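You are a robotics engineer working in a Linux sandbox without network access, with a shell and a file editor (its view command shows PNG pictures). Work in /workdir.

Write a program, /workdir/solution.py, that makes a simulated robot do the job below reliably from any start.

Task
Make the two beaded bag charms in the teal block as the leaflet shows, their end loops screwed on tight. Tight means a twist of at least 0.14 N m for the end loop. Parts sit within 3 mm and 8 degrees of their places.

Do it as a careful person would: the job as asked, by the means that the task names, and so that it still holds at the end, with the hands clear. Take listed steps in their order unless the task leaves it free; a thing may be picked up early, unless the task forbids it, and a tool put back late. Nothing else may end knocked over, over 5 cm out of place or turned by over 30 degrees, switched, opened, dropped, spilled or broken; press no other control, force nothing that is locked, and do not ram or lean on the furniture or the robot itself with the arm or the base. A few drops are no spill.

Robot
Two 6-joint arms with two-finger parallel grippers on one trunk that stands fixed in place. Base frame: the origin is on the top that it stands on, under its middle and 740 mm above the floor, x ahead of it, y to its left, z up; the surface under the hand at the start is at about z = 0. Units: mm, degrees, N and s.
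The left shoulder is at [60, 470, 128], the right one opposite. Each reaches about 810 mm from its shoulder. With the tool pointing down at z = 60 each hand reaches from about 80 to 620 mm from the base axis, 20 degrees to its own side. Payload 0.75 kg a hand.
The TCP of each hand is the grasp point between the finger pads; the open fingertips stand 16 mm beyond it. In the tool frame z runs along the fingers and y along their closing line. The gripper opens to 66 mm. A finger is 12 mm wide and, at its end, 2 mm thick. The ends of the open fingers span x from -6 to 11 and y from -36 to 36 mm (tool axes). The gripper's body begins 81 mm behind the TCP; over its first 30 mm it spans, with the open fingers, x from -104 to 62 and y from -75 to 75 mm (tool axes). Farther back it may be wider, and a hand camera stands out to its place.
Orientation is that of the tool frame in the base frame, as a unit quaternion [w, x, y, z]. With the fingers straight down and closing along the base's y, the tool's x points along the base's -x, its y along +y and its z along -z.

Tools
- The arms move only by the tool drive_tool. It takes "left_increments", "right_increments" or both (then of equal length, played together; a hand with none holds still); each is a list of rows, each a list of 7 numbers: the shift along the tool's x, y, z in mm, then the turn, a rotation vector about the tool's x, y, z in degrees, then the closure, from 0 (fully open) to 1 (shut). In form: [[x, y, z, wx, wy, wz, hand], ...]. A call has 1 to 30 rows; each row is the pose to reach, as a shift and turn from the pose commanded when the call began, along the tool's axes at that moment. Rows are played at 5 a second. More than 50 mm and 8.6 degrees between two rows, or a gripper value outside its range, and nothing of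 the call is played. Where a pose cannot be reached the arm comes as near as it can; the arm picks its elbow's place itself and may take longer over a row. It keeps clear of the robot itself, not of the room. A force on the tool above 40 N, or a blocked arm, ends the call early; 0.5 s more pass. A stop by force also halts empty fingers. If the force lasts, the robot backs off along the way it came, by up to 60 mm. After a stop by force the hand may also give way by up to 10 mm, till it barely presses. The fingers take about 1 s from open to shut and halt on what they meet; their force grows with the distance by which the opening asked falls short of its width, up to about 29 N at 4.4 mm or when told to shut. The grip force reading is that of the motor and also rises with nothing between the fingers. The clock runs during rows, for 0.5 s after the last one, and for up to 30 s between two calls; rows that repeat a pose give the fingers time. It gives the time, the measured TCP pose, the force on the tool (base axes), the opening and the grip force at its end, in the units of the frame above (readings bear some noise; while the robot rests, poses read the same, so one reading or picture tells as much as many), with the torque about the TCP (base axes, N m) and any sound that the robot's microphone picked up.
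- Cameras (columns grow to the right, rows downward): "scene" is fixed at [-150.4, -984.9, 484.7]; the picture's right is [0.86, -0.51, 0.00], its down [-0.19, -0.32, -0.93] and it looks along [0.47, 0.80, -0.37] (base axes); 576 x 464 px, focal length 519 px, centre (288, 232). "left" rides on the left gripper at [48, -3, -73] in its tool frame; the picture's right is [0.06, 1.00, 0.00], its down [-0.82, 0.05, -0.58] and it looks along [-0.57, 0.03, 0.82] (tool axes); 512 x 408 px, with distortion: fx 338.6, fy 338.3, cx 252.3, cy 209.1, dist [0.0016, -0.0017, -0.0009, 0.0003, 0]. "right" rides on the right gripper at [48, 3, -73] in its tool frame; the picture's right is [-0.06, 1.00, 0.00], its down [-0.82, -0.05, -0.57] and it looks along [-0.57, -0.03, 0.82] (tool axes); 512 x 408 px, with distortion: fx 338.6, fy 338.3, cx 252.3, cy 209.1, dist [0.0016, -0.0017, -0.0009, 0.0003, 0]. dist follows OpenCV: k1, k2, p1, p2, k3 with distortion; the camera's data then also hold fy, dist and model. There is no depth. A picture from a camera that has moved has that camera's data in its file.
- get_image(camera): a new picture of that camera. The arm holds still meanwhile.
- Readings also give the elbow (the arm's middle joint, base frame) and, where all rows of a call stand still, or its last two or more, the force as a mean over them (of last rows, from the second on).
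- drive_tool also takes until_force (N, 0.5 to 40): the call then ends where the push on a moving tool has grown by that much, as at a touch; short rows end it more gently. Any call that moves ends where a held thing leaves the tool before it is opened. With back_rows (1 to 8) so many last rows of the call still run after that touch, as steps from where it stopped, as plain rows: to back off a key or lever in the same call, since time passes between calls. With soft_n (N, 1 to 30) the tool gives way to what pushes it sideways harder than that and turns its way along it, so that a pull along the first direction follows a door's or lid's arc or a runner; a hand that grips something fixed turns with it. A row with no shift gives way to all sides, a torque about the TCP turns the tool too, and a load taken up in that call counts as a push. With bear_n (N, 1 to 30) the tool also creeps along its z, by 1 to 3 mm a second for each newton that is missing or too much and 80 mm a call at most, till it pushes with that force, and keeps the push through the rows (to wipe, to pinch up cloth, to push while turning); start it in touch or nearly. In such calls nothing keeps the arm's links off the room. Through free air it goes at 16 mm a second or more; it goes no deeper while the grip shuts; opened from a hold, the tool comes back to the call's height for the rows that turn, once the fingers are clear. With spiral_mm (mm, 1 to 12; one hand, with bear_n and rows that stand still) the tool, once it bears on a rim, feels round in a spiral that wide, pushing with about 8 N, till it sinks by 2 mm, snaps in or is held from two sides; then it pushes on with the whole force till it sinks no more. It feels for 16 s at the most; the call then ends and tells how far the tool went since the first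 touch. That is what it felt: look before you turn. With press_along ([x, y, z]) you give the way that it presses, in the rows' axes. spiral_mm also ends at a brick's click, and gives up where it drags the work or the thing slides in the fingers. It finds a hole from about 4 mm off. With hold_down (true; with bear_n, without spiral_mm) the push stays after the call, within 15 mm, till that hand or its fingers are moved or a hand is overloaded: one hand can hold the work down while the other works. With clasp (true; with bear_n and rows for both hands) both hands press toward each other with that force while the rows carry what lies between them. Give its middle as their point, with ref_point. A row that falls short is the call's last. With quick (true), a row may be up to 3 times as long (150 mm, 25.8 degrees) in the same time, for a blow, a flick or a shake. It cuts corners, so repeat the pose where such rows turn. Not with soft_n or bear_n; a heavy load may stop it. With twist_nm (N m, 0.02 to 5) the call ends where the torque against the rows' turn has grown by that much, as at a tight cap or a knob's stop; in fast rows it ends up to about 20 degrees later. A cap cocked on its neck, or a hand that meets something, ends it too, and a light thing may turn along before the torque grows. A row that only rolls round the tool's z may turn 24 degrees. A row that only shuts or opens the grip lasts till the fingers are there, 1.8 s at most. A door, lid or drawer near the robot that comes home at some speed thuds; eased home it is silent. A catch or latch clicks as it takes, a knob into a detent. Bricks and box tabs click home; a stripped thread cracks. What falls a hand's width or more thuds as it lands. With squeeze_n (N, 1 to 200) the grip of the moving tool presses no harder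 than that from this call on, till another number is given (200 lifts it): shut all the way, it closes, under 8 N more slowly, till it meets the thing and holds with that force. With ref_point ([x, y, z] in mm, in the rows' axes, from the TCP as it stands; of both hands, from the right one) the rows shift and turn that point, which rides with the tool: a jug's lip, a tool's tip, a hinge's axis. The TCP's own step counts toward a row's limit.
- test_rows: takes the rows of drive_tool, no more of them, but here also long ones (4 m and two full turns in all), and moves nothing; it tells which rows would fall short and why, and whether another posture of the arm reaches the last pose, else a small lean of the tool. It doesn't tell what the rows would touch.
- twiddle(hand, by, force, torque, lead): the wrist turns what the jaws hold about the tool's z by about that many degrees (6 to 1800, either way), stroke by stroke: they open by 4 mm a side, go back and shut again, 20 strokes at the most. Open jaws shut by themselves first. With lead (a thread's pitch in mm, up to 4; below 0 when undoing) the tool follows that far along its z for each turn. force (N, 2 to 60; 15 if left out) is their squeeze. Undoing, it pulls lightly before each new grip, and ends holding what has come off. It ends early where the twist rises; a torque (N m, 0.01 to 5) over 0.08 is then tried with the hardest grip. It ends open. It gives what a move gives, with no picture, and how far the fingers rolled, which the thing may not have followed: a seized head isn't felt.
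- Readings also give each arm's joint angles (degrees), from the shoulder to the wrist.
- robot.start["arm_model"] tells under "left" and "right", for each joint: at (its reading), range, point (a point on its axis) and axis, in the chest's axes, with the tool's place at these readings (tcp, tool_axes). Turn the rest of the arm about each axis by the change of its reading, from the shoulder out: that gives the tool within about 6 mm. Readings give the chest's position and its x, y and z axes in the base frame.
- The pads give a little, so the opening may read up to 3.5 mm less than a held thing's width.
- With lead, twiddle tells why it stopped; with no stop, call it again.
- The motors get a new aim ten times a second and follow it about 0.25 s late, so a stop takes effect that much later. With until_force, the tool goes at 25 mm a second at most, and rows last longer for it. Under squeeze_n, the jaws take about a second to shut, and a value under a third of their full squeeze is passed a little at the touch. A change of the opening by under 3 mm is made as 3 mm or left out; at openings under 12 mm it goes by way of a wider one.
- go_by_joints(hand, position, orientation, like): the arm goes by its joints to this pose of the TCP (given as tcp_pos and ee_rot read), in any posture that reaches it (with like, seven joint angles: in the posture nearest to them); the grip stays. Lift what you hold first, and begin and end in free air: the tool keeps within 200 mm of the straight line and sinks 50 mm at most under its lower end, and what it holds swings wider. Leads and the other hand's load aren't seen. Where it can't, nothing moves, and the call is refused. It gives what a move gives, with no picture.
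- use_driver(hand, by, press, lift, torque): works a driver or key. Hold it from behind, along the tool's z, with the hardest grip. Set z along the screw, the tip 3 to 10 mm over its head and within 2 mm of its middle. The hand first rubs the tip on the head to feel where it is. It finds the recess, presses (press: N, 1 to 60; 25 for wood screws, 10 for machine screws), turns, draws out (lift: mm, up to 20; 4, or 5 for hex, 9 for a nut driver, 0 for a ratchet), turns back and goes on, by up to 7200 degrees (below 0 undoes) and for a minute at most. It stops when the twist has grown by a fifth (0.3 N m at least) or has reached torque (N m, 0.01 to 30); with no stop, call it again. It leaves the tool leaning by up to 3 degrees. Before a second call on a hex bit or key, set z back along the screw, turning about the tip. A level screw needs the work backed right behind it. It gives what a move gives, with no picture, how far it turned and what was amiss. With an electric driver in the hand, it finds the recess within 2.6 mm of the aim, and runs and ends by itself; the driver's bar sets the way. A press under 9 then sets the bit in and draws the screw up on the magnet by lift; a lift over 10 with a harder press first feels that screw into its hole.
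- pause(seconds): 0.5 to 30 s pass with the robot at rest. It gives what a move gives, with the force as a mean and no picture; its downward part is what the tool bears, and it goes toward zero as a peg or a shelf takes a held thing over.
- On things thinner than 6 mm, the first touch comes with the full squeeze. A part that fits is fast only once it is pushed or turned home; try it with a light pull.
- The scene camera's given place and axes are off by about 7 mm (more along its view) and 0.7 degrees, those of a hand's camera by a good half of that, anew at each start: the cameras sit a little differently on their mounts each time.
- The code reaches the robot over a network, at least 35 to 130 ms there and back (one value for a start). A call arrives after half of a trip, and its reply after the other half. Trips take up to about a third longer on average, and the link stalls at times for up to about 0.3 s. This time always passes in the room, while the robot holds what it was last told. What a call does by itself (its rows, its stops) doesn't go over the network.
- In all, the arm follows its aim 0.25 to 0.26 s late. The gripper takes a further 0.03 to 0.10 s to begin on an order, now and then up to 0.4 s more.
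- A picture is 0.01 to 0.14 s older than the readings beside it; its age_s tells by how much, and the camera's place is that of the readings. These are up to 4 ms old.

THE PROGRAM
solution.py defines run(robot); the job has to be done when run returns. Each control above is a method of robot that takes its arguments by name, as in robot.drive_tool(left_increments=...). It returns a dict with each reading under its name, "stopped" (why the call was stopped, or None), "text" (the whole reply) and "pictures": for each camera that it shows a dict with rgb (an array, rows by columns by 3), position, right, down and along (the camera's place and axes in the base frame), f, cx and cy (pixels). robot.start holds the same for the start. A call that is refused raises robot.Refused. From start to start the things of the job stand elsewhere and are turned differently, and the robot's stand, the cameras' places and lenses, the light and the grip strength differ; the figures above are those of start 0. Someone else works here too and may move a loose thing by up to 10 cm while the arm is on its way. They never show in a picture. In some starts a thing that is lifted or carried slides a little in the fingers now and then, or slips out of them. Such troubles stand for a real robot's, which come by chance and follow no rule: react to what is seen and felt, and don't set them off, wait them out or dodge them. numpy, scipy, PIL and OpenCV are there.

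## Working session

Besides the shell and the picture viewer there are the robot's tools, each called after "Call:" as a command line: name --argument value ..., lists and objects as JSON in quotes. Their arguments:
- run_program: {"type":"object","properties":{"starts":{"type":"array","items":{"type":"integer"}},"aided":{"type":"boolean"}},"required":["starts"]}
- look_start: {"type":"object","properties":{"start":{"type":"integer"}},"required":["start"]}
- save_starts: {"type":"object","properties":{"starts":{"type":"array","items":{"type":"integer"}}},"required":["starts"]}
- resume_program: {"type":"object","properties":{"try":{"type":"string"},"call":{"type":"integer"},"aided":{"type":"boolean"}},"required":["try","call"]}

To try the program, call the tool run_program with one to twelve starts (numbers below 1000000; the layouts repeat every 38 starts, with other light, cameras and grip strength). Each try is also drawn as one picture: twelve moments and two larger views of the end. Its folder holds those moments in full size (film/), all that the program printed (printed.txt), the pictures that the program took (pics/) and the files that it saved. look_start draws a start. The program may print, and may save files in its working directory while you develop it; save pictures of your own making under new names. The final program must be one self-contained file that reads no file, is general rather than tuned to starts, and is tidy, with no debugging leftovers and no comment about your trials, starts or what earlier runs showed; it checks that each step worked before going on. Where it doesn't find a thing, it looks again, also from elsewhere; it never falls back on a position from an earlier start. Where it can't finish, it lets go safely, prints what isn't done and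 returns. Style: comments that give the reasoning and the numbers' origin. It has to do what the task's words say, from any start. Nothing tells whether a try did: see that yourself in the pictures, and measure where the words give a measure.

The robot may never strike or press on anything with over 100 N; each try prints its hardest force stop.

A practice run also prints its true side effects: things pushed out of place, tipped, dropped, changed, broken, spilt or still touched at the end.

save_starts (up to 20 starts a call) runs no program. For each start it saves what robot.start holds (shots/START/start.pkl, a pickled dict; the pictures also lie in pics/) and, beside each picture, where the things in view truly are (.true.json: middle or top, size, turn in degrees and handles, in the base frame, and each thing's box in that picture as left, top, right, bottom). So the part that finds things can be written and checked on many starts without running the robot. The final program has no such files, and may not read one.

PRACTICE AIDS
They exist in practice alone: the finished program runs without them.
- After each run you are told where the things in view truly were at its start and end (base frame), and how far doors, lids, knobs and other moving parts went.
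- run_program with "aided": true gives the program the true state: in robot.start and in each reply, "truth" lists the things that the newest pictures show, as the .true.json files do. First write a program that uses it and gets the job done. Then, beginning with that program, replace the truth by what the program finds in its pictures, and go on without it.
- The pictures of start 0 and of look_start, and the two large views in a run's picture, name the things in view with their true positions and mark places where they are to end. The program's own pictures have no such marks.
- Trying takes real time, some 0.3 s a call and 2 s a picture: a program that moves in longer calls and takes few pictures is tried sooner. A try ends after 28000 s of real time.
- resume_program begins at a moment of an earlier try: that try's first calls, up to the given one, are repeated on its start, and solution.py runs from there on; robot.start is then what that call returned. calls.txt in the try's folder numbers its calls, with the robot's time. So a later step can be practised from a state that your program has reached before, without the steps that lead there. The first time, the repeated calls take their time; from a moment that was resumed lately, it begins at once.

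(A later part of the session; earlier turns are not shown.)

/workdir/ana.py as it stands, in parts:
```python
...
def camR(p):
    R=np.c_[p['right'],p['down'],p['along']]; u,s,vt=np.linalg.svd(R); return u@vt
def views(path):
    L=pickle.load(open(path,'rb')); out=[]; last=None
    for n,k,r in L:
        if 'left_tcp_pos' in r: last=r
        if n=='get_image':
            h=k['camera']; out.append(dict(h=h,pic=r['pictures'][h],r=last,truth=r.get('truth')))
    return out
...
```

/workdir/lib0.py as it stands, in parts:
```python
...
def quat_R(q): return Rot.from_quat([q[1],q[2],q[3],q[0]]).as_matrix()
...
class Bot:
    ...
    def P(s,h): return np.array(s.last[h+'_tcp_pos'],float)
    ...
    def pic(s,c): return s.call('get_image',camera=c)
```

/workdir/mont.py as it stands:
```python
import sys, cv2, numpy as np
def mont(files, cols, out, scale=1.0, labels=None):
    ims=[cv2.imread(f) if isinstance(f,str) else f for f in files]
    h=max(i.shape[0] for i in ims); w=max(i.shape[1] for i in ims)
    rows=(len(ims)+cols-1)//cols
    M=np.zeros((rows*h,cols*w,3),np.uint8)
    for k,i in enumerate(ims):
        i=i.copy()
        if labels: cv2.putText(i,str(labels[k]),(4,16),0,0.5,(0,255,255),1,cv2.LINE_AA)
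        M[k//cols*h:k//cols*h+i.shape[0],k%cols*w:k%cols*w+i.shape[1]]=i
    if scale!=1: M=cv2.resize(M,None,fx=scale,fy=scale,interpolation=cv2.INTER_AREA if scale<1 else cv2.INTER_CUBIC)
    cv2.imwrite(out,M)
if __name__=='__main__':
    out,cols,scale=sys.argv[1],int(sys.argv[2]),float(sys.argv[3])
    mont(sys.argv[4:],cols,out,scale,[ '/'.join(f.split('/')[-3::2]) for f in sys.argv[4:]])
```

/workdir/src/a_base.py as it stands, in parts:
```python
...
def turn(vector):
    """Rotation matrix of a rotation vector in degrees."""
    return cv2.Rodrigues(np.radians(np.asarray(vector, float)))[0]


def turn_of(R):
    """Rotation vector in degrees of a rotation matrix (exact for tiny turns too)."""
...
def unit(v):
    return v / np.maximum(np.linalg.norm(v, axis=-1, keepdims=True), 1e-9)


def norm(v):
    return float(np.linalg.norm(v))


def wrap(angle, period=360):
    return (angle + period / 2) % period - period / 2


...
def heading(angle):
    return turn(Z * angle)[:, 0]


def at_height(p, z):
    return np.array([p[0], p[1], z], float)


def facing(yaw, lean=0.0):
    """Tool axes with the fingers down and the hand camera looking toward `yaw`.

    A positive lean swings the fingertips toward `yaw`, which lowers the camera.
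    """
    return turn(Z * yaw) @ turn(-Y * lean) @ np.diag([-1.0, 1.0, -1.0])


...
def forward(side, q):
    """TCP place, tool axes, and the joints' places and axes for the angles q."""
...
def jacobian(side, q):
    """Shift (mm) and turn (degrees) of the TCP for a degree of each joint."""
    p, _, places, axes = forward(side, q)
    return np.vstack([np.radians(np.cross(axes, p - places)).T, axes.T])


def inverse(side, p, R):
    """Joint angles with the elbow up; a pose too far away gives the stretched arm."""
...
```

View /workdir/tmp/m.png

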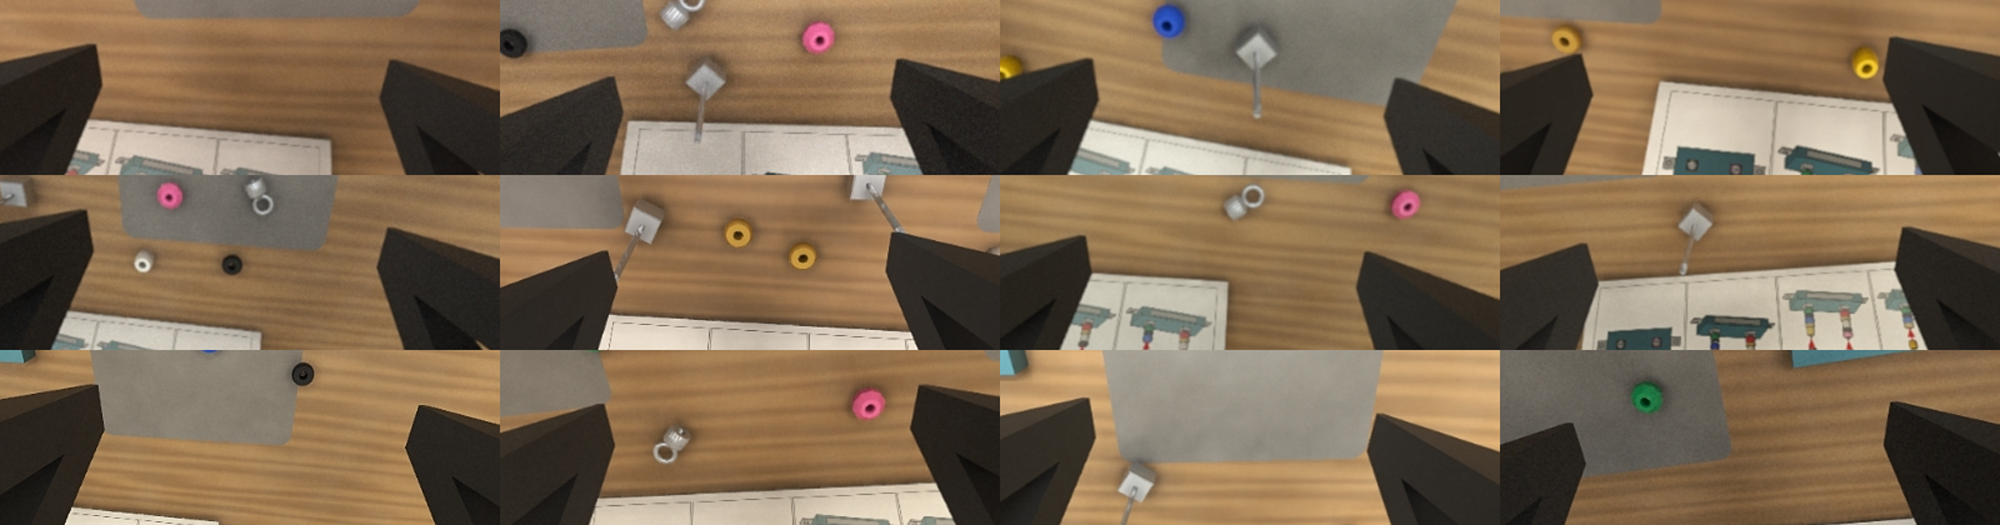

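View /workdir/tmp/m2.png

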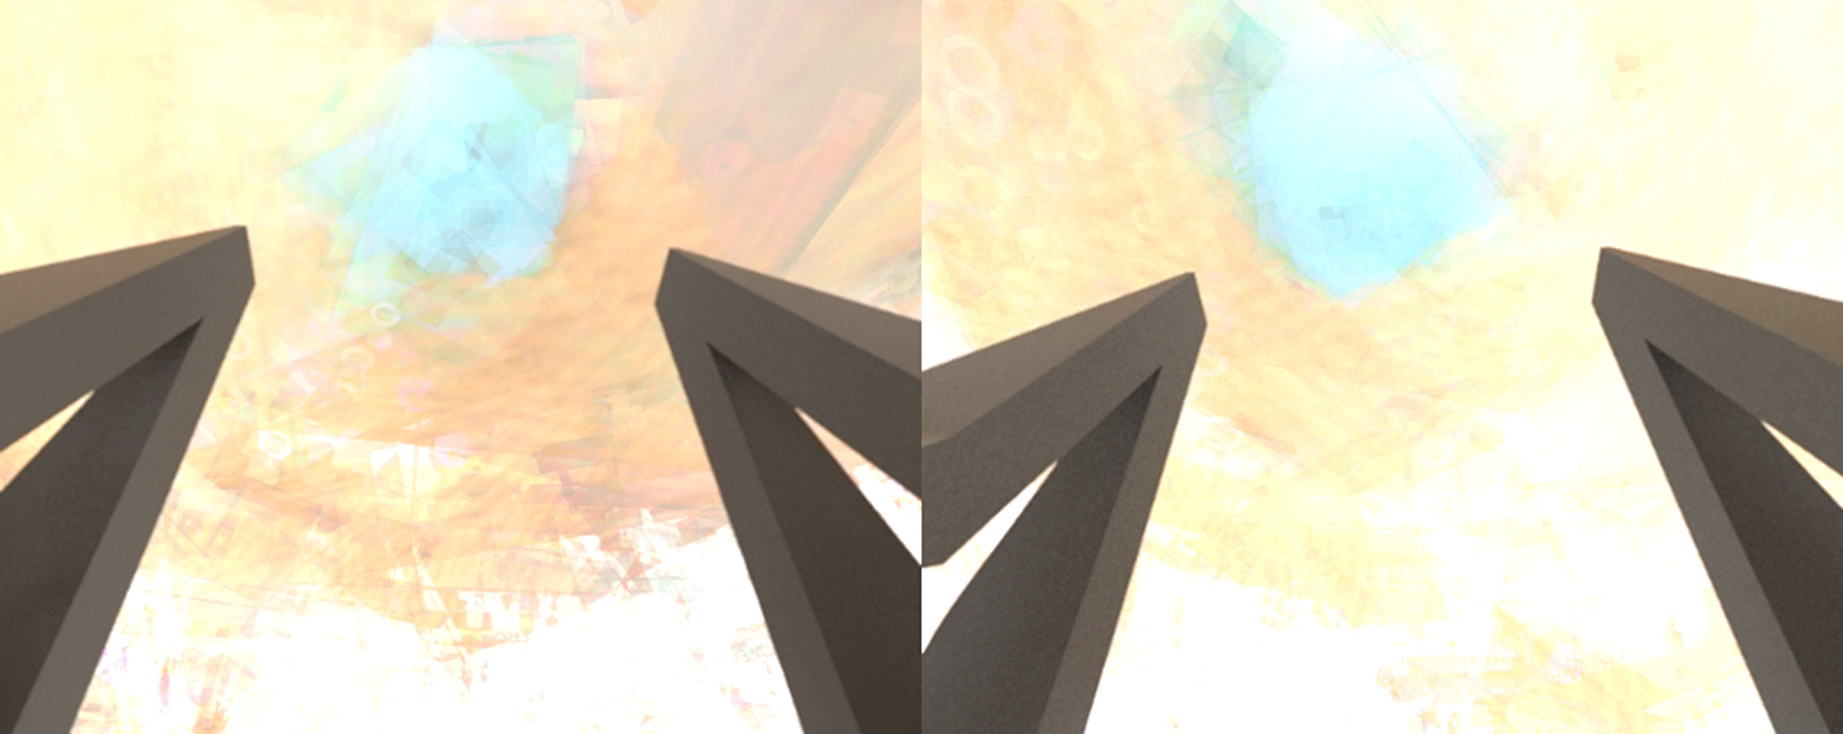

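```bash
cd /workdir; cat > a6.py <<'E'
exec(open('src/a_base.py').read())
import pickle
from ana import quat_R,camR,proj
np.set_printoptions(precision=2,suppress=True,linewidth=150)
def corners(pic):
    rgb=pic['rgb'].astype(np.float32); g=cv2.GaussianBlur(rgb.max(2),(0,0),0.7); out=[]
    for left in (True,False):
        m=(g<70); m[:100]=0; m[260:]=0
        m=ndimage.binary_opening(m,iterations=2)
        lab,n=ndimage.label(m); i=lab[225,70 if left else 440]
        if i==0: return None
        ys,xs=np.nonzero(lab==i); sx=1 if left else -1
        A=np.argmax(sx*xs*0.7-ys); B=np.argmax(sx*xs+0.12*ys)
        A=np.array([xs[A],ys[A]],float);B=np.array([xs[B],ys[B]],float)
        segs=[(A+[-sx*30,9],A),(A,B),(B,B+[-sx*13,30])]; L=[]
        for a,b in segs:
            for it in range(2):
                t=unit(b-a); n=np.array([t[1],-t[0]])*sx; P=a+np.linspace(0.15,0.85,15)[:,None]*(b-a); s=np.arange(-5,5.1,0.25)
                G=(P[:,None]+s[None,:,None]*n).astype(np.float32); pr=cv2.remap(g,G[...,0],G[...,1],cv2.INTER_LINEAR)
                d=np.maximum(np.diff(pr,axis=1),0)**3; off=(d*(s[:-1]+0.125)).sum(1)/d.sum(1); Q=P+off[:,None]*n
                vx,vy,x0,y0=cv2.fitLine(Q.astype(np.float32),cv2.DIST_HUBER,0,0.01,0.01).ravel(); t=np.array([vx,vy]);c=np.array([x0,y0]); a=c+t*((a-c)@t); b=c+t*((b-c)@t)
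            L.append(np.cross([*a,1],[*b,1]))
        for i in(0,1): x=np.cross(L[i],L[i+1]); out.append(x[:2]/x[2])
        out+= [np.array([*(-L[0][2]*L[0][:2]/(L[0][:2]@L[0][:2]))])*0+out[-2]+unit(np.array([L[0][1],-L[0][0]]))*np.sign(-sx*L[0][1])*30, out[-1]+unit(np.array([L[2][1],-L[2][0]]))*np.sign(-L[2][0])*30]
    return np.array(out)
R_=[]
for h in('left','right'):
  A=[]
  for s in range(40):
    d=pickle.load(open(f'shots/{s}/start.pkl','rb')); p=d['pictures'][h]; c=corners(p)
    if c is None: continue
    R=quat_R(d[h+'_ee_rot']); o=R.T@(p['position']-d[h+'_tcp_pos']); C=R.T@camR(p)
    K=np.array([[p['f'],0,p['cx']],[0,p['fy'],p['cy']],[0,0,1]])
    r=np.c_[cv2.undistortPoints(c[:,None],K,p['dist'])[:,0],np.ones(8)]@C.T
    row=[]
    for i in(0,1,2,3):
        t=np.linalg.lstsq(np.c_[-r[i],r[i+4]],np.array([0,d[h+'_width'],0]),rcond=None)[0]
        row.append(o+(r[i]*t[0]+r[i+4]*t[1])/2)
    A.append(np.r_[np.ravel(row),o])
  A=np.array(A); m=np.median(A,0); ok=np.abs((A[:,3:6]-A[:,:3])-(m[3:6]-m[:3])).max(1)<1.0
  print(h,ok.sum(),A[ok].mean(0),A[ok].std(0),(A[ok,3:6]-A[ok,:3]).std(0)); print(A[0])
E
python3 a6.py
```

```text
left 37 [  8.99   0.48  15.1   -1.47   0.54  15.23  15.09   0.    -3.56  -3.53   0.47   3.11  47.66  -2.84 -74.  ] [2.81 2.04 3.28 2.85 2.05 3.27 2.31 1.68 2.12 2.81 1.98 2.76 0.59 0.61 0.21] [0.09 0.06 0.11]
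[ 11.45  -0.34  16.59   1.09  -0.24  16.61  17.4   -0.79  -2.28  -1.04  -0.27   4.27  47.92  -3.45 -73.88]
 ** On entry to DLASCL parameter number  4 had an illegal value
 ** On entry to DLASCL parameter number  4 had an illegal value
 ** On entry to DLASCL parameter number  4 had an illegal value
 ** On entry to DLASCL parameter number  4 had an illegal value
 ** On entry to DLASCL parameter number  5 had an illegal value
 ** On entry to DLASCL parameter number  4 had an illegal value/workdir/a6.py:20: RuntimeWarning: invalid value encountered in divide
  d=np.maximum(np.diff(pr,axis=1),0)**3; off=(d*(s[:-1]+0.125)).sum(1)/d.sum(1); Q=P+off[:,None]*n
/workdir/a6.py:23: RuntimeWarning: invalid value encountered in divide
  for i in(0,1): x=np.cross(L[i],L[i+1]); out.append(x[:2]/x[2])
Traceback (most recent call last):
  File "/workdir/a6.py", line 37, in <module>
    t=np.linalg.lstsq(np.c_[-r[i],r[i+4]],np.array([0,d[h+'_width'],0]),rcond=None)[0]
      ~~~~~~~~~~~~~~~^^^^^^^^^^^^^^^^^^^^^^^^^^^^^^^^^^^^^^^^^^^^^^^^^^^^^^^^^^^^^^
numpy.linalg.LinAlgError: SVD did not converge in Linear Least Squares
```

```bash
cd /workdir; sed -i 's/if c is None: continue/if c is None or not np.isfinite(c).all(): continue/' a6.py; python3 a6.py 2>/dev/null
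```

```text
left 37 [  8.99   0.48  15.1   -1.47   0.54  15.23  15.09   0.    -3.56  -3.53   0.47   3.11  47.66  -2.84 -74.  ] [2.81 2.04 3.28 2.85 2.05 3.27 2.31 1.68 2.12 2.81 1.98 2.76 0.59 0.61 0.21] [0.09 0.06 0.11]
[ 11.45  -0.34  16.59   1.09  -0.24  16.61  17.4   -0.79  -2.28  -1.04  -0.27   4.27  47.92  -3.45 -73.88]
right 32 [  8.87   0.33  16.93  -1.7    0.27  17.09  14.96   0.66  -1.77  -3.69   0.31   4.87  47.67   2.9  -72.28] [3.35 2.47 4.05 3.47 2.5  4.04 2.78 2.04 2.58 3.36 2.43 3.3  0.64 0.53 0.21] [0.26 0.08 0.16]
[  6.64   4.17  19.72  -3.91   4.22  19.94  13.26   3.94  -0.06  -5.92   4.13   7.24  47.62   3.82 -72.37]
```

```bash
cd /workdir; cat > src/b_view.py <<'E'


# ---------------------------------------------------------------- pictures

def sample(image, points):
    points = np.asarray(points, np.float32)
    flat = points.reshape(-1, points.shape[-2], 2)
    values = cv2.remap(image, flat[..., 0], flat[..., 1], cv2.INTER_LINEAR, borderMode=cv2.BORDER_REPLICATE)
    return values.reshape(points.shape[:-1] + image.shape[2:])


class View:
    """An undistorted picture, with the place and axes of the camera that took it."""

    def __init__(self, picture, q=None):
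        self.focal = np.array([picture["f"], picture.get("fy", picture["f"])])
        self.centre = np.array([picture["cx"], picture["cy"]])
        K = np.diag([*self.focal, 1.0])
        K[:2, 2] = self.centre
        self.size = np.array(picture["rgb"].shape[1::-1])
        maps = cv2.initUndistortRectifyMap(K, np.array(picture.get("dist", np.zeros(5))), None, K,
                                           tuple(self.size), cv2.CV_32FC2)[0]
        self.rgb = cv2.GaussianBlur(sample(picture["rgb"].astype(np.float32), maps), (0, 0), 0.6)
        self.place = np.array(picture["position"], float)
        u, _, vt = np.linalg.svd(np.column_stack([picture[k] for k in ("right", "down", "along")]))
        self.axes = u @ vt
        self.q = q

    def project(self, points, pose=None):
        place, axes = pose or (self.place, self.axes)
        local = (np.asarray(points, float) - place) @ axes
        return self.centre + self.focal * local[..., :2] / np.maximum(local[..., 2:], 1.0)

    def ray(self, pixels):
        flat = (np.asarray(pixels, float) - self.centre) / self.focal
        return np.concatenate([flat, np.ones_like(flat[..., :1])], -1) @ self.axes.T

    def on_level(self, pixels, z):
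        """Where the pixels' rays meet the level plane at height z."""
        ray = self.ray(pixels)
        return self.place + ray * (z - self.place[2]) / np.minimum(ray[..., 2:], -0.02)

    def scale(self, point):
        """Pixels per millimetre at a point."""
        return self.focal[0] / max((point - self.place) @ self.axes[:, 2], 1.0)

    def shows(self, pixels, margin=3):
        return np.all((pixels >= margin) & (pixels < self.size - margin), axis=-1)

    def moved(self, x):
        """The camera's pose after a shift x[:3] and a turn x[3:] in its own axes."""
        return self.place + self.axes @ x[:3], self.axes @ turn(x[3:6])

    def profiles(self, pixels, normals, offsets):
        """Colours along each normal, averaged a little along the edge."""
        along = normals[:, ::-1] * [1, -1]
        return np.mean([sample(self.rgb, (pixels + k * along)[:, None] + offsets[:, None] * normals[:, None])
                        for k in (-1.2, 0, 1.2)], axis=0)


def peak(score, offsets):
    """Place (between the samples) and height of each row's greatest score."""
    rows, i = np.arange(len(score)), np.clip(score.argmax(1), 1, score.shape[1] - 2)
    before, top, after = score[rows, i - 1], score[rows, i], score[rows, i + 1]
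    shift = np.clip(0.5 * (before - after) / np.minimum(before - 2 * top + after, -1e-6), -1, 1)
    inner = (top >= before) & (top >= after)
    return offsets[i] + shift * (offsets[1] - offsets[0]), np.where(inner, top, 0)


def robust_fit(residuals, x, prior, noise, rounds=4):
    """Gauss-Newton fit that discounts outliers; prior(x) is in units of its own spread.

    Gives the parameters and the information that the residuals alone hold on them.
    """
    steps = np.eye(len(x)) * 1e-3
    for _ in range(rounds):
        r, s = residuals(x) / noise, prior(x)
        J = np.column_stack([residuals(x + d) / noise - r for d in steps]) * 1e3
        S = np.column_stack([prior(x + d) - s for d in steps]) * 1e3
        weighted = J.T / (1 + (r / 2) ** 2)
        x = x - np.linalg.solve(weighted @ J + S.T @ S, weighted @ r + S.T @ s)
    return x, weighted @ J


# --------------------------------------------------------------- the block

# Measured from many hand-camera views, with the beads' known places as the scale.
BLOCK_HALF = np.array([35.0, 75.0])
BLOCK_TOP = 24.0
SOCKET_HALF = 10.5
SOCKET_Y = {"left": 42.0, "right": -42.0}


def rectangle(centre, half, spacing):
    """Points round a level rectangle at the block's top, and their outward normals."""
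    points, normals = [], []
    for axis, sign in itertools.product((0, 1), (1, -1)):
        length = half[1 - axis] - 2
        for t in np.linspace(-length, length, int(2 * length / spacing) + 1):
            normal = np.eye(3)[axis] * sign
            points.append(at_height(centre, BLOCK_TOP) + normal * half[axis] + np.eye(3)[1 - axis] * t)
            normals.append(normal)
    return np.array(points), np.array(normals)


def tealness(rgb):
    return np.clip(((rgb[..., 1] + rgb[..., 2]) / 2 - rgb[..., 0]) / (rgb[..., 1] + 8) / 0.15, 0, 1)


def rough_block(view):
    """Middle and yaw of the teal patch that has the block's size, or None."""
    r, g, b = np.moveaxis(view.rgb, -1, 0)
    teal = (tealness(view.rgb) > 0.6) & (np.abs(g - b) < 0.3 * g) & (g > 35)
    labels, count = ndimage.label(ndimage.binary_opening(teal, iterations=2))
    for i in np.argsort(-np.bincount(labels.ravel())[1:])[:3] + 1:
        patch = labels == i
        patch &= g > 0.6 * np.median(g[patch])          # the top without the darker sides
        pixels = np.argwhere(patch)[:, ::-1]
        middle, size, angle = cv2.minAreaRect(view.on_level(pixels, BLOCK_TOP)[:, :2].astype(np.float32))
        if view.shows(pixels).all() and np.all(np.abs(np.sort(size) / (2 * BLOCK_HALF) - 1) < 0.22):
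            return np.array([*middle, wrap(angle + (90 if size[0] > size[1] else 0), 180)])
    return None


def block_points(block, local):
    return np.asarray(local, float) @ turn(Z * block[2]).T + at_height(block, 0)


def fit_block(view, block, empty, reaches, slack):
    """Move the view's camera until the block's top edges match the picture.

    `empty` names the sockets without a bar, `reaches` are the search widths in
    pixels, and `slack` tells how far the camera may be off (mm, degrees). Gives
    the information on the camera's pose, or None if too few edges agree.
    """
    outlines = [rectangle((0, 0), BLOCK_HALF, 3.0)]
    for name in empty:
        points, normals = rectangle((0, SOCKET_Y[name]), (SOCKET_HALF, SOCKET_HALF), 2.0)
        outlines.append((points, -normals))
    points = block_points(block, np.vstack([o[0] for o in outlines]))
    outward = np.vstack([o[1] for o in outlines]) @ turn(Z * block[2]).T
    middle = (at_height(block, BLOCK_TOP) - view.place) @ view.axes

    def prior(x):
        return x / np.repeat(slack, 3)

    x = np.zeros(6)
    for reach in reaches:
        pose = view.moved(x)
        pixels = view.project(points, pose)
        normals = unit(view.project(points + np.cross(outward, Z), pose) - pixels)[:, ::-1] * [1, -1]
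        normals *= np.sign(np.sum((view.project(points + outward, pose) - pixels) * normals, 1))[:, None]
        offsets = np.arange(-reach - 2.5, reach + 2.6, 0.5)
        colours = view.profiles(pixels, normals, offsets)
        # Leaving the teal top, green and blue drop: onto the wood, a side, or into a socket.
        drop = (colours[:, 3:-7] - colours[:, 7:-3]) @ [-0.3, 0.4, 1.0]
        shift, strength = peak(drop * tealness(colours[:, :-10]), offsets[5:-5])
        good = (strength > 6) & view.shows(pixels)
        if good.sum() < 25:
            return None
        edges = (pixels + shift[:, None] * normals)[good]

        def residuals(x):
            return np.sum((view.project(points[good], view.moved(x)) - edges) * normals[good], 1)

        x, information = robust_fit(residuals, x, prior, max(0.3, reach / 8))
    agree = np.sum(np.abs(residuals(x)) < 0.8)
    if agree < 25 or agree < 0.55 * good.sum():
        return None
    view.place, view.axes = view.moved(x)
    return information


# ----------------------------------------------------------- the fingertips

# The end of a finger's pad runs from x = -1.6 to 8.9 mm at z = 16 mm (tool axes):
# both fingers' corners triangulated, and averaged over many camera mountings.
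TIP_Z, TIP_NEAR, TIP_FAR = 16.0, 8.9, -1.6
PAD_X = (TIP_NEAR + TIP_FAR) / 2


def see_fingertips(views):
    """Innermost column and top row of each open finger, from views with changing backgrounds."""
    grey = np.percentile([v.rgb.max(2) for v in views], 75, axis=0).astype(np.float32)
    fine, found = 4, []
    for columns, inward in ((slice(80, 200), 1), (slice(320, 440), -1)):
        window = cv2.resize(grey[90:215, columns], None, fx=fine, fy=fine)
        dark = window < np.mean(np.percentile(window, [4, 60]))
        labels = ndimage.label(ndimage.binary_opening(dark))[0]
        rows, cols = np.nonzero(labels == np.bincount(labels[labels > 0]).argmax())
        inner = cols.max() + 1 if inward > 0 else cols.min()
        found += [columns.start + inner / fine - 0.5, 90 + rows.min() / fine - 0.5]
    return np.array(found)
E
cat > src/c_arm.py <<'E'


# ---------------------------------------------------------------- the arms

OPENING = 66.0
# How far friction holds each joint behind its command, in degrees; measured by
# moving the tool to and fro in steps of a millimetre.
FRICTION = np.array([0.15, 0.6, 0.5, 0.22, 0.22, 0.3])


def from_quaternion(quaternion):
    w, vector = quaternion[0], np.array(quaternion[1:], float)
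    return turn(unit(vector) * 2 * np.degrees(np.arctan2(norm(vector), w)))


def to_quaternion(R):
    vector = turn_of(R)
    half = np.radians(norm(vector)) / 2
    return [float(v) for v in (np.cos(half), *(unit(vector) * np.sin(half)))]


class Link:
    """The robot, with its newest readings."""

    def __init__(self, robot):
        self.robot, self.readings = robot, robot.start

    def call(self, name, **arguments):
        reply = getattr(self.robot, name)(**arguments)
        if "left_tcp_pos" in reply:
            self.readings = reply
        return reply


class Arm:
    """One arm in true coordinates: its readings plus the calibrated joint offsets."""

    def __init__(self, link, side):
        self.link, self.side = link, side
        self.offsets = np.zeros(6)
        self.closure = 0.0
        self.aim = self.read_pose()                 # the commanded pose, in the readings' terms
        view = View(link.robot.start["pictures"][side])
        p, R = self.aim
        self.given_mount = R.T @ (view.place - p), R.T @ view.axes
        self.mount = self.given_mount

    def read(self, name):
        return self.link.readings[f"{self.side}_{name}"]

    def read_pose(self):
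        return np.array(self.read("tcp_pos"), float), from_quaternion(self.read("ee_rot"))

    def joints(self):
        """The read joint angles; the read pose gives them more finely than their own readings."""
        q = np.delete(self.read("joint angles"), 2) * MIRROR[self.side]
        p, R = self.read_pose()
        for _ in range(2):
            now, axes = forward(self.side, q)[:2]
            weights = np.repeat([1, 2.0], 3)
            J = jacobian(self.side, q) * weights[:, None]
            q = q + np.linalg.solve(J.T @ J + 0.5 * np.eye(6), J.T @ (np.r_[p - now, turn_of(R @ axes.T)] * weights))
        return q

    def pose(self):
        return forward(self.side, self.joints() + self.offsets)[:2]

    def solve(self, p, R):
        """The joint readings at which the tool truly has this pose."""
        return inverse(self.side, p, R) - self.offsets

    def look(self):
        view = View(self.link.call("get_image", camera=self.side)["pictures"][self.side], self.joints())
        self.locate(view)
        return view

    def locate(self, view):
        view.tool = p, R = forward(self.side, view.q + self.offsets)[:2]
        view.place, view.axes = p + R @ self.mount[0], R @ self.mount[1]

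    def play(self, path, hold=1, **options):
        """Command a list of joint vectors, one a row; gives the last reply."""
        poses = [forward(self.side, q)[:2] for q in path]
        poses += poses[-1:] * hold
        while poses:
            p, R = self.aim
            rows = []
            for place, axes in poses[:30]:
                rotation = turn_of(R.T @ axes)
                if rows and norm(rotation) > 150:       # a rotation vector flips at half a turn
                    break
                rows.append([*map(float, R.T @ (place - p)), *map(float, rotation), self.closure])
            reply = self.link.call("drive_tool", **{f"{self.side}_increments": rows}, **options)
            self.aim, poses = poses[len(rows) - 1], poses[len(rows):]
            if reply["stopped"]:
                break
        return reply

    def aimed(self):
        return inverse(self.side, *self.aim)

    def glide(self, goal, step=40.0, **options):
        """Go to the joint vector `goal`, all joints in proportion."""
        start = self.aimed()
        probes = [forward(self.side, q)[:2] for q in np.linspace(start, goal, 13)]
        rows = 12 * max(max(norm(b[0] - a[0]) / step, norm(turn_of(a[1].T @ b[1])) / 8.0)
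                        for a, b in zip(probes, probes[1:]))
        return self.play(np.linspace(start, goal, int(rows) + 2)[1:], **options)

    def line(self, p, R, step=25.0, **options):
        """Go straight to a true pose, each joint commanded past it by its friction."""
        start, axes = self.pose()
        swing = turn_of(R @ axes.T)
        rows = int(max(norm(p - start) / step, norm(swing) / 6.5)) + 1
        path, before, lead = [], self.joints(), np.zeros(6)
        for t in np.arange(1, rows + 1) / rows:
            q = self.solve(start + t * (p - start), turn(t * swing) @ axes)
            lead = np.clip(lead + 8 * (q - before), -FRICTION, FRICTION)
            path.append(q + lead)
            before = q
        return self.play(path, **options)

    def set_opening(self, width, **options):
        self.closure = float(np.clip(1 - width / OPENING, 0, 1))
        return self.play([self.aimed()], **options)


# ------------------------------------------------------------- calibration

def calibrate(arms, sightings, fingertips, block):
    """Joint offsets and camera mounts of both arms, and the block's place, all at once.

    A sighting is (arm, view, the camera's pose relative to the block, the
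    information on that pose). The fingertips tie each camera to its fingers.
    """
    # Spreads of joint offsets, mount shift and mount turn, from the task's figures.
    spread = np.array([1.5, 1.5, 1.5, 3, 3, 3, 3.5, 3.5, 3.5, 0.4, 0.4, 0.4])

    def unpack(x):
        for arm, own in zip(arms, x[3:].reshape(-1, 12)):
            arm.offsets = own[:6]
            arm.mount = arm.given_mount[0] + own[6:9], arm.given_mount[1] @ turn(own[9:])

    # A picture is trusted no more than the arm repeats a pose: 0.4 mm and 0.12 degrees.
    repeat = np.diag(np.repeat([0.4, 0.12], 3) ** 2)
    weights = [np.linalg.cholesky(np.linalg.inv(np.linalg.inv(s[3] + 1e-4 * np.eye(6)) + repeat)).T
               for s in sightings]

    def residuals(x):
        unpack(x)
        parts = [(x[3:].reshape(-1, 12) / spread).ravel()]
        for (arm, view, (place, axes), _), weight in zip(sightings, weights):
            arm.locate(view)
            place, axes = block_points(x[:3], place), turn(Z * x[2]) @ axes
            parts.append(weight @ np.r_[axes.T @ (view.place - place), turn_of(axes.T @ view.axes)])
        for arm, (view, seen, width) in zip(arms, fingertips):
            corners = [[tip, side * width / 2, TIP_Z] for side in (-1, 1) for tip in (TIP_FAR, TIP_NEAR)]
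            parts.append((view.project(corners, arm.mount)[range(4), [0, 1, 0, 1]] - seen) / 0.4)
        return np.concatenate(parts)

    fit = least_squares(residuals, np.r_[block, np.zeros(12 * len(arms))], loss="soft_l1", f_scale=2)
    residuals(fit.x)
    return fit.x[:3], fit
E
cat > a7.py <<'E'
for f in('a_base','b_view','c_arm'): exec(open(f'src/{f}.py').read())
import pickle,time
np.set_printoptions(precision=2,suppress=True,linewidth=150)
class Rb: start=pickle.load(open('shots/0/start.pkl','rb'))
link=Link(Rb); arms=[Arm(link,'left'),Arm(link,'right')]
from ana import views
S=[];FT=[];block0=None
for arm in arms:
    vs=[]
    for v in views('runs/005_start0/log.pkl'):
        if v['h']!=arm.side: continue
        link.readings=v['r']; view=View(v['pic'],arm.joints()); arm.locate(view); vs.append(view)
        t=time.time(); b=rough_block(view)
        if b is None: print('none'); continue
        inf=fit_block(view,b,['left','right'],(12,8,4,2,2),(15,5))
        print(b,inf is not None,round(time.time()-t,2),view.q)
        if inf is not None and view.q[2]>20:
            Rz=turn(Z*b[2]); S.append((arm,view,(Rz.T@(view.place-at_height(b,0)),Rz.T@view.axes),inf)); block0=b
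    FT.append((vs[0],see_fingertips(vs),66.1)); print(FT[-1][1])
t=time.time();b,fit=calibrate(arms,S,FT,block0); print(b,fit.x[3:].reshape(2,12),fit.fun[24:],time.time()-t)
E
python3 a7.py
```

```text
[260.98 -59.34   4.23] True 0.04 [-66.6   52.94  15.95  -5.3  113.86 -63.35]
none
none
none
[265.61 -51.75   3.74] True 0.04 [-66.87  53.2   17.96  -5.   121.83 -22.24]
none
[270.71 -68.06   3.9 ] True 0.04 [-65.79  46.35  33.48  -6.91 108.94 -33.07]
[268.87 -67.71   3.71] True 0.04 [-65.71  52.48  15.75  -7.42 116.99 -47.28]
none
none
[270.47 -72.55   3.24] True 0.04 [-78.27  24.    70.68  13.85  74.62 -50.44]
none
none
[265.93 -66.24   4.36] True 0.04 [-70.5   50.7   13.5    1.23 115.18 -70.31]
[141.   125.25 363.25 137.75]
none
none
none
none
none
none
none
none
none
none
none
none
none
[268.48 -88.13   0.7 ] True 0.04 [65.87 11.82 87.08 -3.11 79.83 69.02]
[158.25 151.   371.75 137.  ]
[262.49 -90.92  -0.54] [[ 0.12 -0.25  0.22 -2.1  -2.13  4.66 -2.29  0.61  0.17 -0.07 -0.22  0.18]
 [-0.92 -0.51  0.35  1.93 -0.08 -0.45  2.48 -4.1  -3.36  0.07 -0.08  0.33]] [-0.36 -0.18  0.3   0.11 -0.26  0.15  0.34  0.31 -0.19 -0.21  0.38 -0.16  0.05 -0.01 -0.02 -0.05 -0.06 -0.04  0.06 -0.1  -0.06  0.16 -0.09 -0.17  0.07  0.17] 0.5402095317840576
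```

```bash
cd /workdir; cat > dev.py <<'E'

# ---- dev helpers
import pickle, time
np.set_printoptions(precision=2, suppress=True, linewidth=170)
LOG=[]
_call=Link.call
def _logged(self,name,**a):
    r=_call(self,name,**a); LOG.append((name,a,dict(r))); return r
Link.call=_logged
def save(**extra): pickle.dump(dict(log=LOG,**extra),open('log.pkl','wb'))
def show(arm,tag=''):
    p,R=arm.pose(); l=arm.link.readings
    print(tag,'t',l['t'],'p',p,'F',arm.read('contact_force'),'T',arm.read('torque'),'w',arm.read('width'),arm.read('gripper_force'),'lag',arm.joints()-arm.aimed(),l['stopped'])
E
cat > e3.py <<'E'
def reachable(q): return np.all(q>LOWEST) and np.all(q<HIGHEST)
def aim_cam(arm,target,yaw,lean,dist,row=110):
    R=facing(yaw,lean); C=R@arm.mount[1]; ray=unit(C@np.array([0,(row-209)/338,1]))
    return target-ray*dist-R@arm.mount[0],R
def park(arm):
    s=np.sign(SHOULDER[arm.side][1]); arm.glide(arm.solve(np.array([270,s*400,310.]),facing(-s*20)))
def setup(link):
    arms=[Arm(link,'left'),Arm(link,'right')]
    for a in arms:
        p,R=a.pose(); a.line(at_height(p,300),R); park(a)
    S=[];FT=[]
    for arm in arms:
        s=np.sign(SHOULDER[arm.side][1]); vs=[]
        arm.glide(arm.solve(np.array([230,s*90,300.]),facing(-s*20,-5)),hold=2); v=arm.look(); vs.append(v); b=rough_block(v); print('rough',b)
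        for k,(yaw,lean,dist) in enumerate([(None,0,0),(-80,0,330),(-60,15,300),(0,-10,250),(40,0,320),(-10,5,230)]):
            if yaw is not None:
                q=arm.solve(*aim_cam(arm,at_height(b,24),s*yaw,lean,dist)); print(q,reachable(q))
                if not reachable(q): continue
                arm.glide(q,hold=2); v=arm.look(); vs.append(v)
            bb=rough_block(v)
            if bb is None: bb=b
            inf=fit_block(v,bb,['left','right'],(20,12,8,4,2,2),(15,5)); print(bb,inf is not None)
            if inf is not None:
                Rz=turn(Z*bb[2]); S.append((arm,v,(Rz.T@(v.place-at_height(bb,0)),Rz.T@v.axes),inf))
        FT.append((vs[0],see_fingertips(vs),arm.read('width')))
        park(arm)
    b,fit=calibrate(arms,S,FT,b); print(b,fit.x[3:].reshape(2,12),fit.fun[24:])
    return arms,b
def run(robot):
    link=Link(robot); arms,b=setup(link); L,Rr=arms
    arm=Rr; rng=np.random.default_rng(1)
    s=block_points(b,[0,-42,130]); R=facing(30)
    arm.glide(arm.solve(s+Z*60,R))
    for k in range(6):
        goal=s+np.r_[rng.uniform(-8,8,2),0]
        arm.line(goal+Z*30,R); print('up',arm.pose()[0]-goal-Z*30)
        for i in range(4):
            arm.line(goal,R,step=10); print(k,i,arm.pose()[0]-goal,arm.joints()-arm.solve(goal,R),arm.joints()-arm.aimed())
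    for i in range(2):
        r=link.call('get_image',camera='right')['pictures']['right']; p,Rm=arm.read_pose(); print('cam',Rm.T@(r['position']-p),p); link.call('pause',seconds=0.5)
    print(link.call('test_rows',right_increments=[[0,0,0,0,0,0,0],[0,0,10,0,0,0,0]])['text'])
    # touch the table
    g=np.array([200,-320,40.]); R=facing(0)
    arm.line(at_height(s,200),R); arm.glide(arm.solve(at_height(g,200),R)); arm.line(g,R); show(arm,'above')
    r=arm.line(at_height(g,0),R,step=4,until_force=5); show(arm,'touch'); print(r['text'])
    for i in range(2): link.call('drive_tool',right_increments=[[0,0,0,0,0,0,0]]*2); show(arm,'still')
    link.call('drive_tool',right_increments=[[0,0,-20,0,0,0,0]]*2); show(arm,'up20')
    p,Rm=forward('right',arm.solve(at_height(g,120),R))[:2]
    r=link.call('go_by_joints',hand='right',position=p.tolist(),orientation=to_quaternion(Rm)); arm.aim=p,Rm; show(arm,'gbj'); print(r['text'][:200])
    # side views of the bar
    park(arm); arm=L
    for z,lean,d,row in [(85,35,110,110),(20,35,110,110)]:
        q=arm.solve(*aim_cam(arm,np.array([219,107,z]),-66,lean,d,row)); print(q)
        if z>50: arm.glide(arm.solve(np.array([170,200,220.]),facing(-66,lean)))
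        p,R=aim_cam(arm,np.array([219,107,z]),-66,lean,d+(0 if z>50 else 25),row); p=p-heading(-66)*15; print(p)
        arm.line(p,R,hold=2); arm.look()
    arm.line(at_height(p,230),R)
    # the left hand, seen by the right camera
    for yaw in (0,-90):
        L.glide(L.solve(np.array([230,110,230.]),facing(yaw)))
        Rr.glide(Rr.solve(*aim_cam(Rr,np.array([230,110,290.]),75,55,300,200)),hold=2); Rr.look(); show(L); show(Rr)
    save(cal=[(a.offsets,a.mount) for a in arms],block=b)
E
cat src/*.py dev.py e3.py > solution.py
```

```text
(no output)
```

Call:
run_program --starts '[0]' --aided true

```text
start 0: the program crashed; ended at 11 s after 6 calls; force stops 0; side effects: none; picture: runs/006_start0/film.png
truly, at the start (base frame, mm): charm bar middle [219.0, 107.0, 49.0], turned -88.0 degrees; round bead middle [173.0, -36.0, 9.0], turned -100.0 degrees; long bead middle [278.0, 166.0, 10.0], turned -123.0 degrees; flat bead middle [361.0, -310.0, 5.0], turned -46.0 degrees; faceted bead middle [369.0, -97.0, 8.0], turned -19.0 degrees; charm bar middle [392.0, -177.0, 49.0], turned -47.0 degrees; faceted bead middle [277.0, -346.0, 8.0], turned 76.0 degrees; flat bead middle [164.0, 125.0, 5.0], turned -96.0 degrees; round bead middle [223.0, 203.0, 9.0], turned -134.0 degrees; long bead middle [85.0, -139.0, 10.0], turned -104.0 degrees; end loop middle [340.0, -186.0, 8.0], turned -139.0 degrees; end loop middle [242.0, -265.0, 8.0], turned -22.0 degrees; leaflet middle [543.0, -41.0, 133.0], turned -95.0 degrees; bead pattern card middle [490.0, -496.0, 133.0], turned -66.0 degrees; round stone middle [270.0, 505.0, 8.0], turned -90.0 degrees
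truly, at the end (base frame, mm): charm bar middle [219.0, 107.0, 49.0], turned -88.0 degrees; round bead middle [173.0, -36.0, 9.0], turned -100.0 degrees; long bead middle [278.0, 166.0, 10.0], turned -123.0 degrees; flat bead middle [361.0, -310.0, 5.0], turned -46.0 degrees; faceted bead middle [369.0, -97.0, 8.0], turned -19.0 degrees; charm bar middle [392.0, -177.0, 49.0], turned -47.0 degrees; faceted bead middle [277.0, -346.0, 8.0], turned 76.0 degrees; round bead middle [223.0, 203.0, 9.0], turned -134.0 degrees; long bead middle [85.0, -139.0, 10.0], turned -104.0 degrees; end loop middle [340.0, -186.0, 8.0], turned -139.0 degrees; end loop middle [242.0, -265.0, 8.0], turned -22.0 degrees; bead pattern card middle [490.0, -496.0, 133.0], turned -66.0 degrees; leaflet middle [543.0, -41.0, 133.0], turned -95.0 degrees
rough None
Traceback (most recent call last):
  File "solution.py", line 503, in run
    link=Link(robot); arms,b=setup(link); L,Rr=arms
                             ~~~~~^^^^^^
  File "solution.py", line 495, in setup
    inf=fit_block(v,bb,['left','right'],(20,12,8,4,2,2),(15,5)); print(bb,inf is not None)
  File "solution.py", line 244, in fit_block
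    points = block_points(block, np.vstack([o[0] for o in outlines]))
  File "solution.py", line 230, in block_points
    return np.asarray(local, float) @ turn(Z * block[2]).T + at_height(block, 0)
                                               ~~~~~^^^
TypeError: 'NoneType' object is not subscriptable
```

```bash
cd /workdir; python3 mont.py tmp/m.png 2 1 $(ls runs/006_start0/pics/*left.png | tail -1) runs/006_start0/film/11*
```

```text
(no output)
```

View /workdir/tmp/m.png

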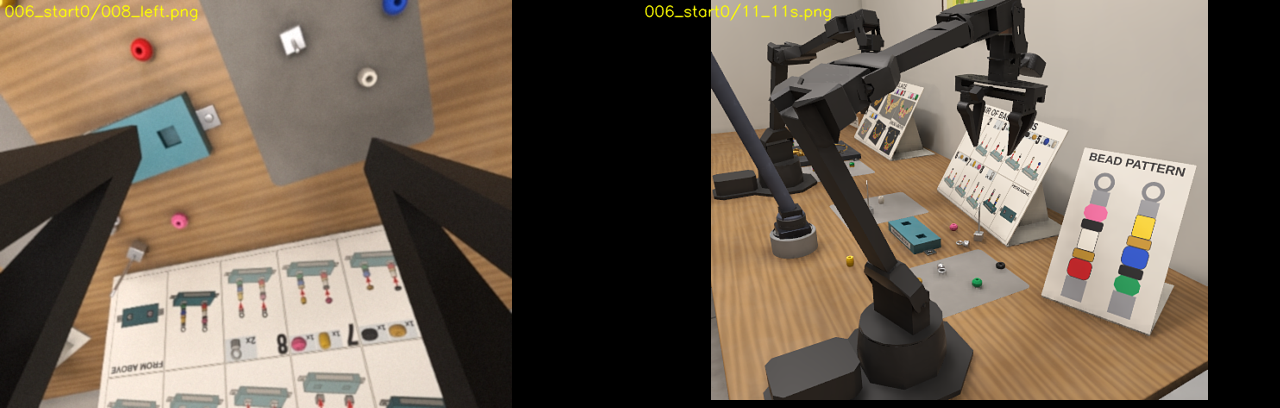

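```bash
cd /workdir; cat > a8.py <<'E'
for f in('a_base','b_view','c_arm'): exec(open(f'src/{f}.py').read())
import pickle,json
np.set_printoptions(precision=0,suppress=True,linewidth=150)
img=np.full((1300,900,3),255,np.uint8); img2=img.copy(); LAY={}
def px(p): return (int(650-p[1]),int(750-p[0]))
img=np.full((900,1300,3),255,np.uint8); img2=img.copy()
col={'charm bar':(0,0,255),'end loop':(255,0,0)}
for s in range(38):
    d=pickle.load(open(f'shots/{s}/start.pkl','rb')); v=View(d['pictures']['scene']); b=rough_block(v)
    seen={}
    for c in ['scene','left','right']:
        for t in json.load(open(f'shots/{s}/pics/000_{c}.true.json'))['things']: seen[(t['name'],tuple(t['centre']))]=t
    LAY[s]=(b,list(seen.values()))
    print(s,b,None if b is None else [round(norm(block_points(b,[0,y,0])[:2]-SHOULDER[h][:2])) for h in('left','right') for y in (42,-42)],end=' | ' if s%2==0 else '\n')
    for t in seen.values():
        if t['name'].split()[-1] in('bead','bar','loop'):
            cv2.circle(img,px(t['centre']),4,col.get(t['name'],(0,150,0)),-1)
            if b is not None: cv2.circle(img2,px(turn(-Z*b[2])@(np.array(t['centre'])-at_height(b,0))+[300,0,0]),4,col.get(t['name'],(0,150,0)),-1)
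        elif t['name'] in('leaflet','bead pattern card'):
            R=turn(Z*t['yaw']); e=[np.array(t['centre'])+R@[k*t['size'][0]/2,-96.5,0] for k in(-1,1)]
            cv2.line(img,px(e[0]),px(e[1]),(120,120,120),1)
            if b is not None: e=[turn(-Z*b[2])@(k-at_height(b,0))+[300,0,0] for k in e]; cv2.line(img2,px(e[0]),px(e[1]),(120,120,120),1)
    if b is not None: cv2.polylines(img,[np.array([px(p) for p in block_points(b,[[35,75,0],[35,-75,0],[-35,-75,0],[-35,75,0]])])],1,(180,180,0))
for h in SHOULDER: cv2.circle(img,px(SHOULDER[h]),100,0,1); cv2.circle(img,px(SHOULDER[h]),595,0,1)
cv2.circle(img,px([0,0]),40,0,2); cv2.rectangle(img2,px([335,75]),px([265,-75]),(180,180,0),2)
cv2.imwrite('tmp/m.png',cv2.resize(np.hstack([img,img2]),None,fx=0.7,fy=0.7,interpolation=cv2.INTER_AREA)); pickle.dump(LAY,open('tmp/LAY.pkl','wb'))
E
python3 a8.py; sed -i 's/arm.glide(arm.solve(np.array(\[230,s\*90,300.\]),facing(-s\*20,-5)),hold=2)/arm.glide(arm.solve(*aim_cam(arm,np.array([260,-90,24.]),-s*30,0,340)),hold=2)/' e3.py; cat src/*.py dev.py e3.py > solution.py
```

```text
0 None None | 1 [298. -46.   0.] [531, 607, 523, 450]
2 [310. -36.   0.] [527, 602, 538, 465] | 3 [ 245. -102.    0.] [561, 641, 449, 375]
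4 [327. -49.   0.] [546, 621, 534, 464] | 5 [353.  -2.   0.] [520, 592, 588, 517]
6 [250. -84.  -0.] [546, 626, 468, 393] | 7 [208.  58.   0.] [398, 478, 589, 508]
8 [317. -31.  -0.] [526, 601, 545, 473] | 9 [201.   1.  -0.] [450, 530, 532, 452]
10 [211. -34.  -0.] [486, 566, 501, 422] | 11 [260.  57.   2.] [421, 498, 603, 525]
12 [263.  56.  -0.] [424, 499, 603, 525] | 13 [221. -53.  -0.] [507, 588, 486, 408]
14 [205.  55.  -1.] [401, 479, 585, 504] | 15 [202.  63.   2.] [391, 471, 592, 511]
16 [293. -31.   0.] [515, 591, 534, 460] | 17 [250. -44.  -0.] [509, 587, 505, 428]
18 [219.  14.  -1.] [444, 523, 549, 469] | 19 [201. -23.   0.] [473, 553, 509, 429]
20 [103.  69.   1.] [362, 446, 582, 498] | 21 [272. -49.  -0.] [523, 600, 509, 434]
22 [247. -58.  -0.] [520, 599, 491, 415] | 23 [ 300. -153.    0.] [629, 707, 431, 365]
24 [227. -23.  -0.] [481, 561, 517, 438] | 25 [252. -19.   1.] [487, 565, 528, 452]
26 [271.   7.  -0.] [471, 547, 560, 483] | 27 [379. -80.  -1.] [601, 672, 537, 471]
28 [261. -83.   1.] [549, 628, 473, 399] | 29 [199. -38.   0.] [486, 568, 494, 414]
30 [248. -81.   0.] [542, 622, 470, 395] | 31 [360. -98.  -1.] [606, 680, 512, 445]
32 [372. -79.  -1.] [596, 668, 534, 467] | 33 [309. -35.   0.] [526, 601, 538, 466]
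34 [263.   0.  -0.] [474, 551, 551, 474] | 35 None None
36 [214.  14.   0.] [442, 522, 548, 468] | 37 [249. -74.  -0.] [536, 615, 478, 402]
```

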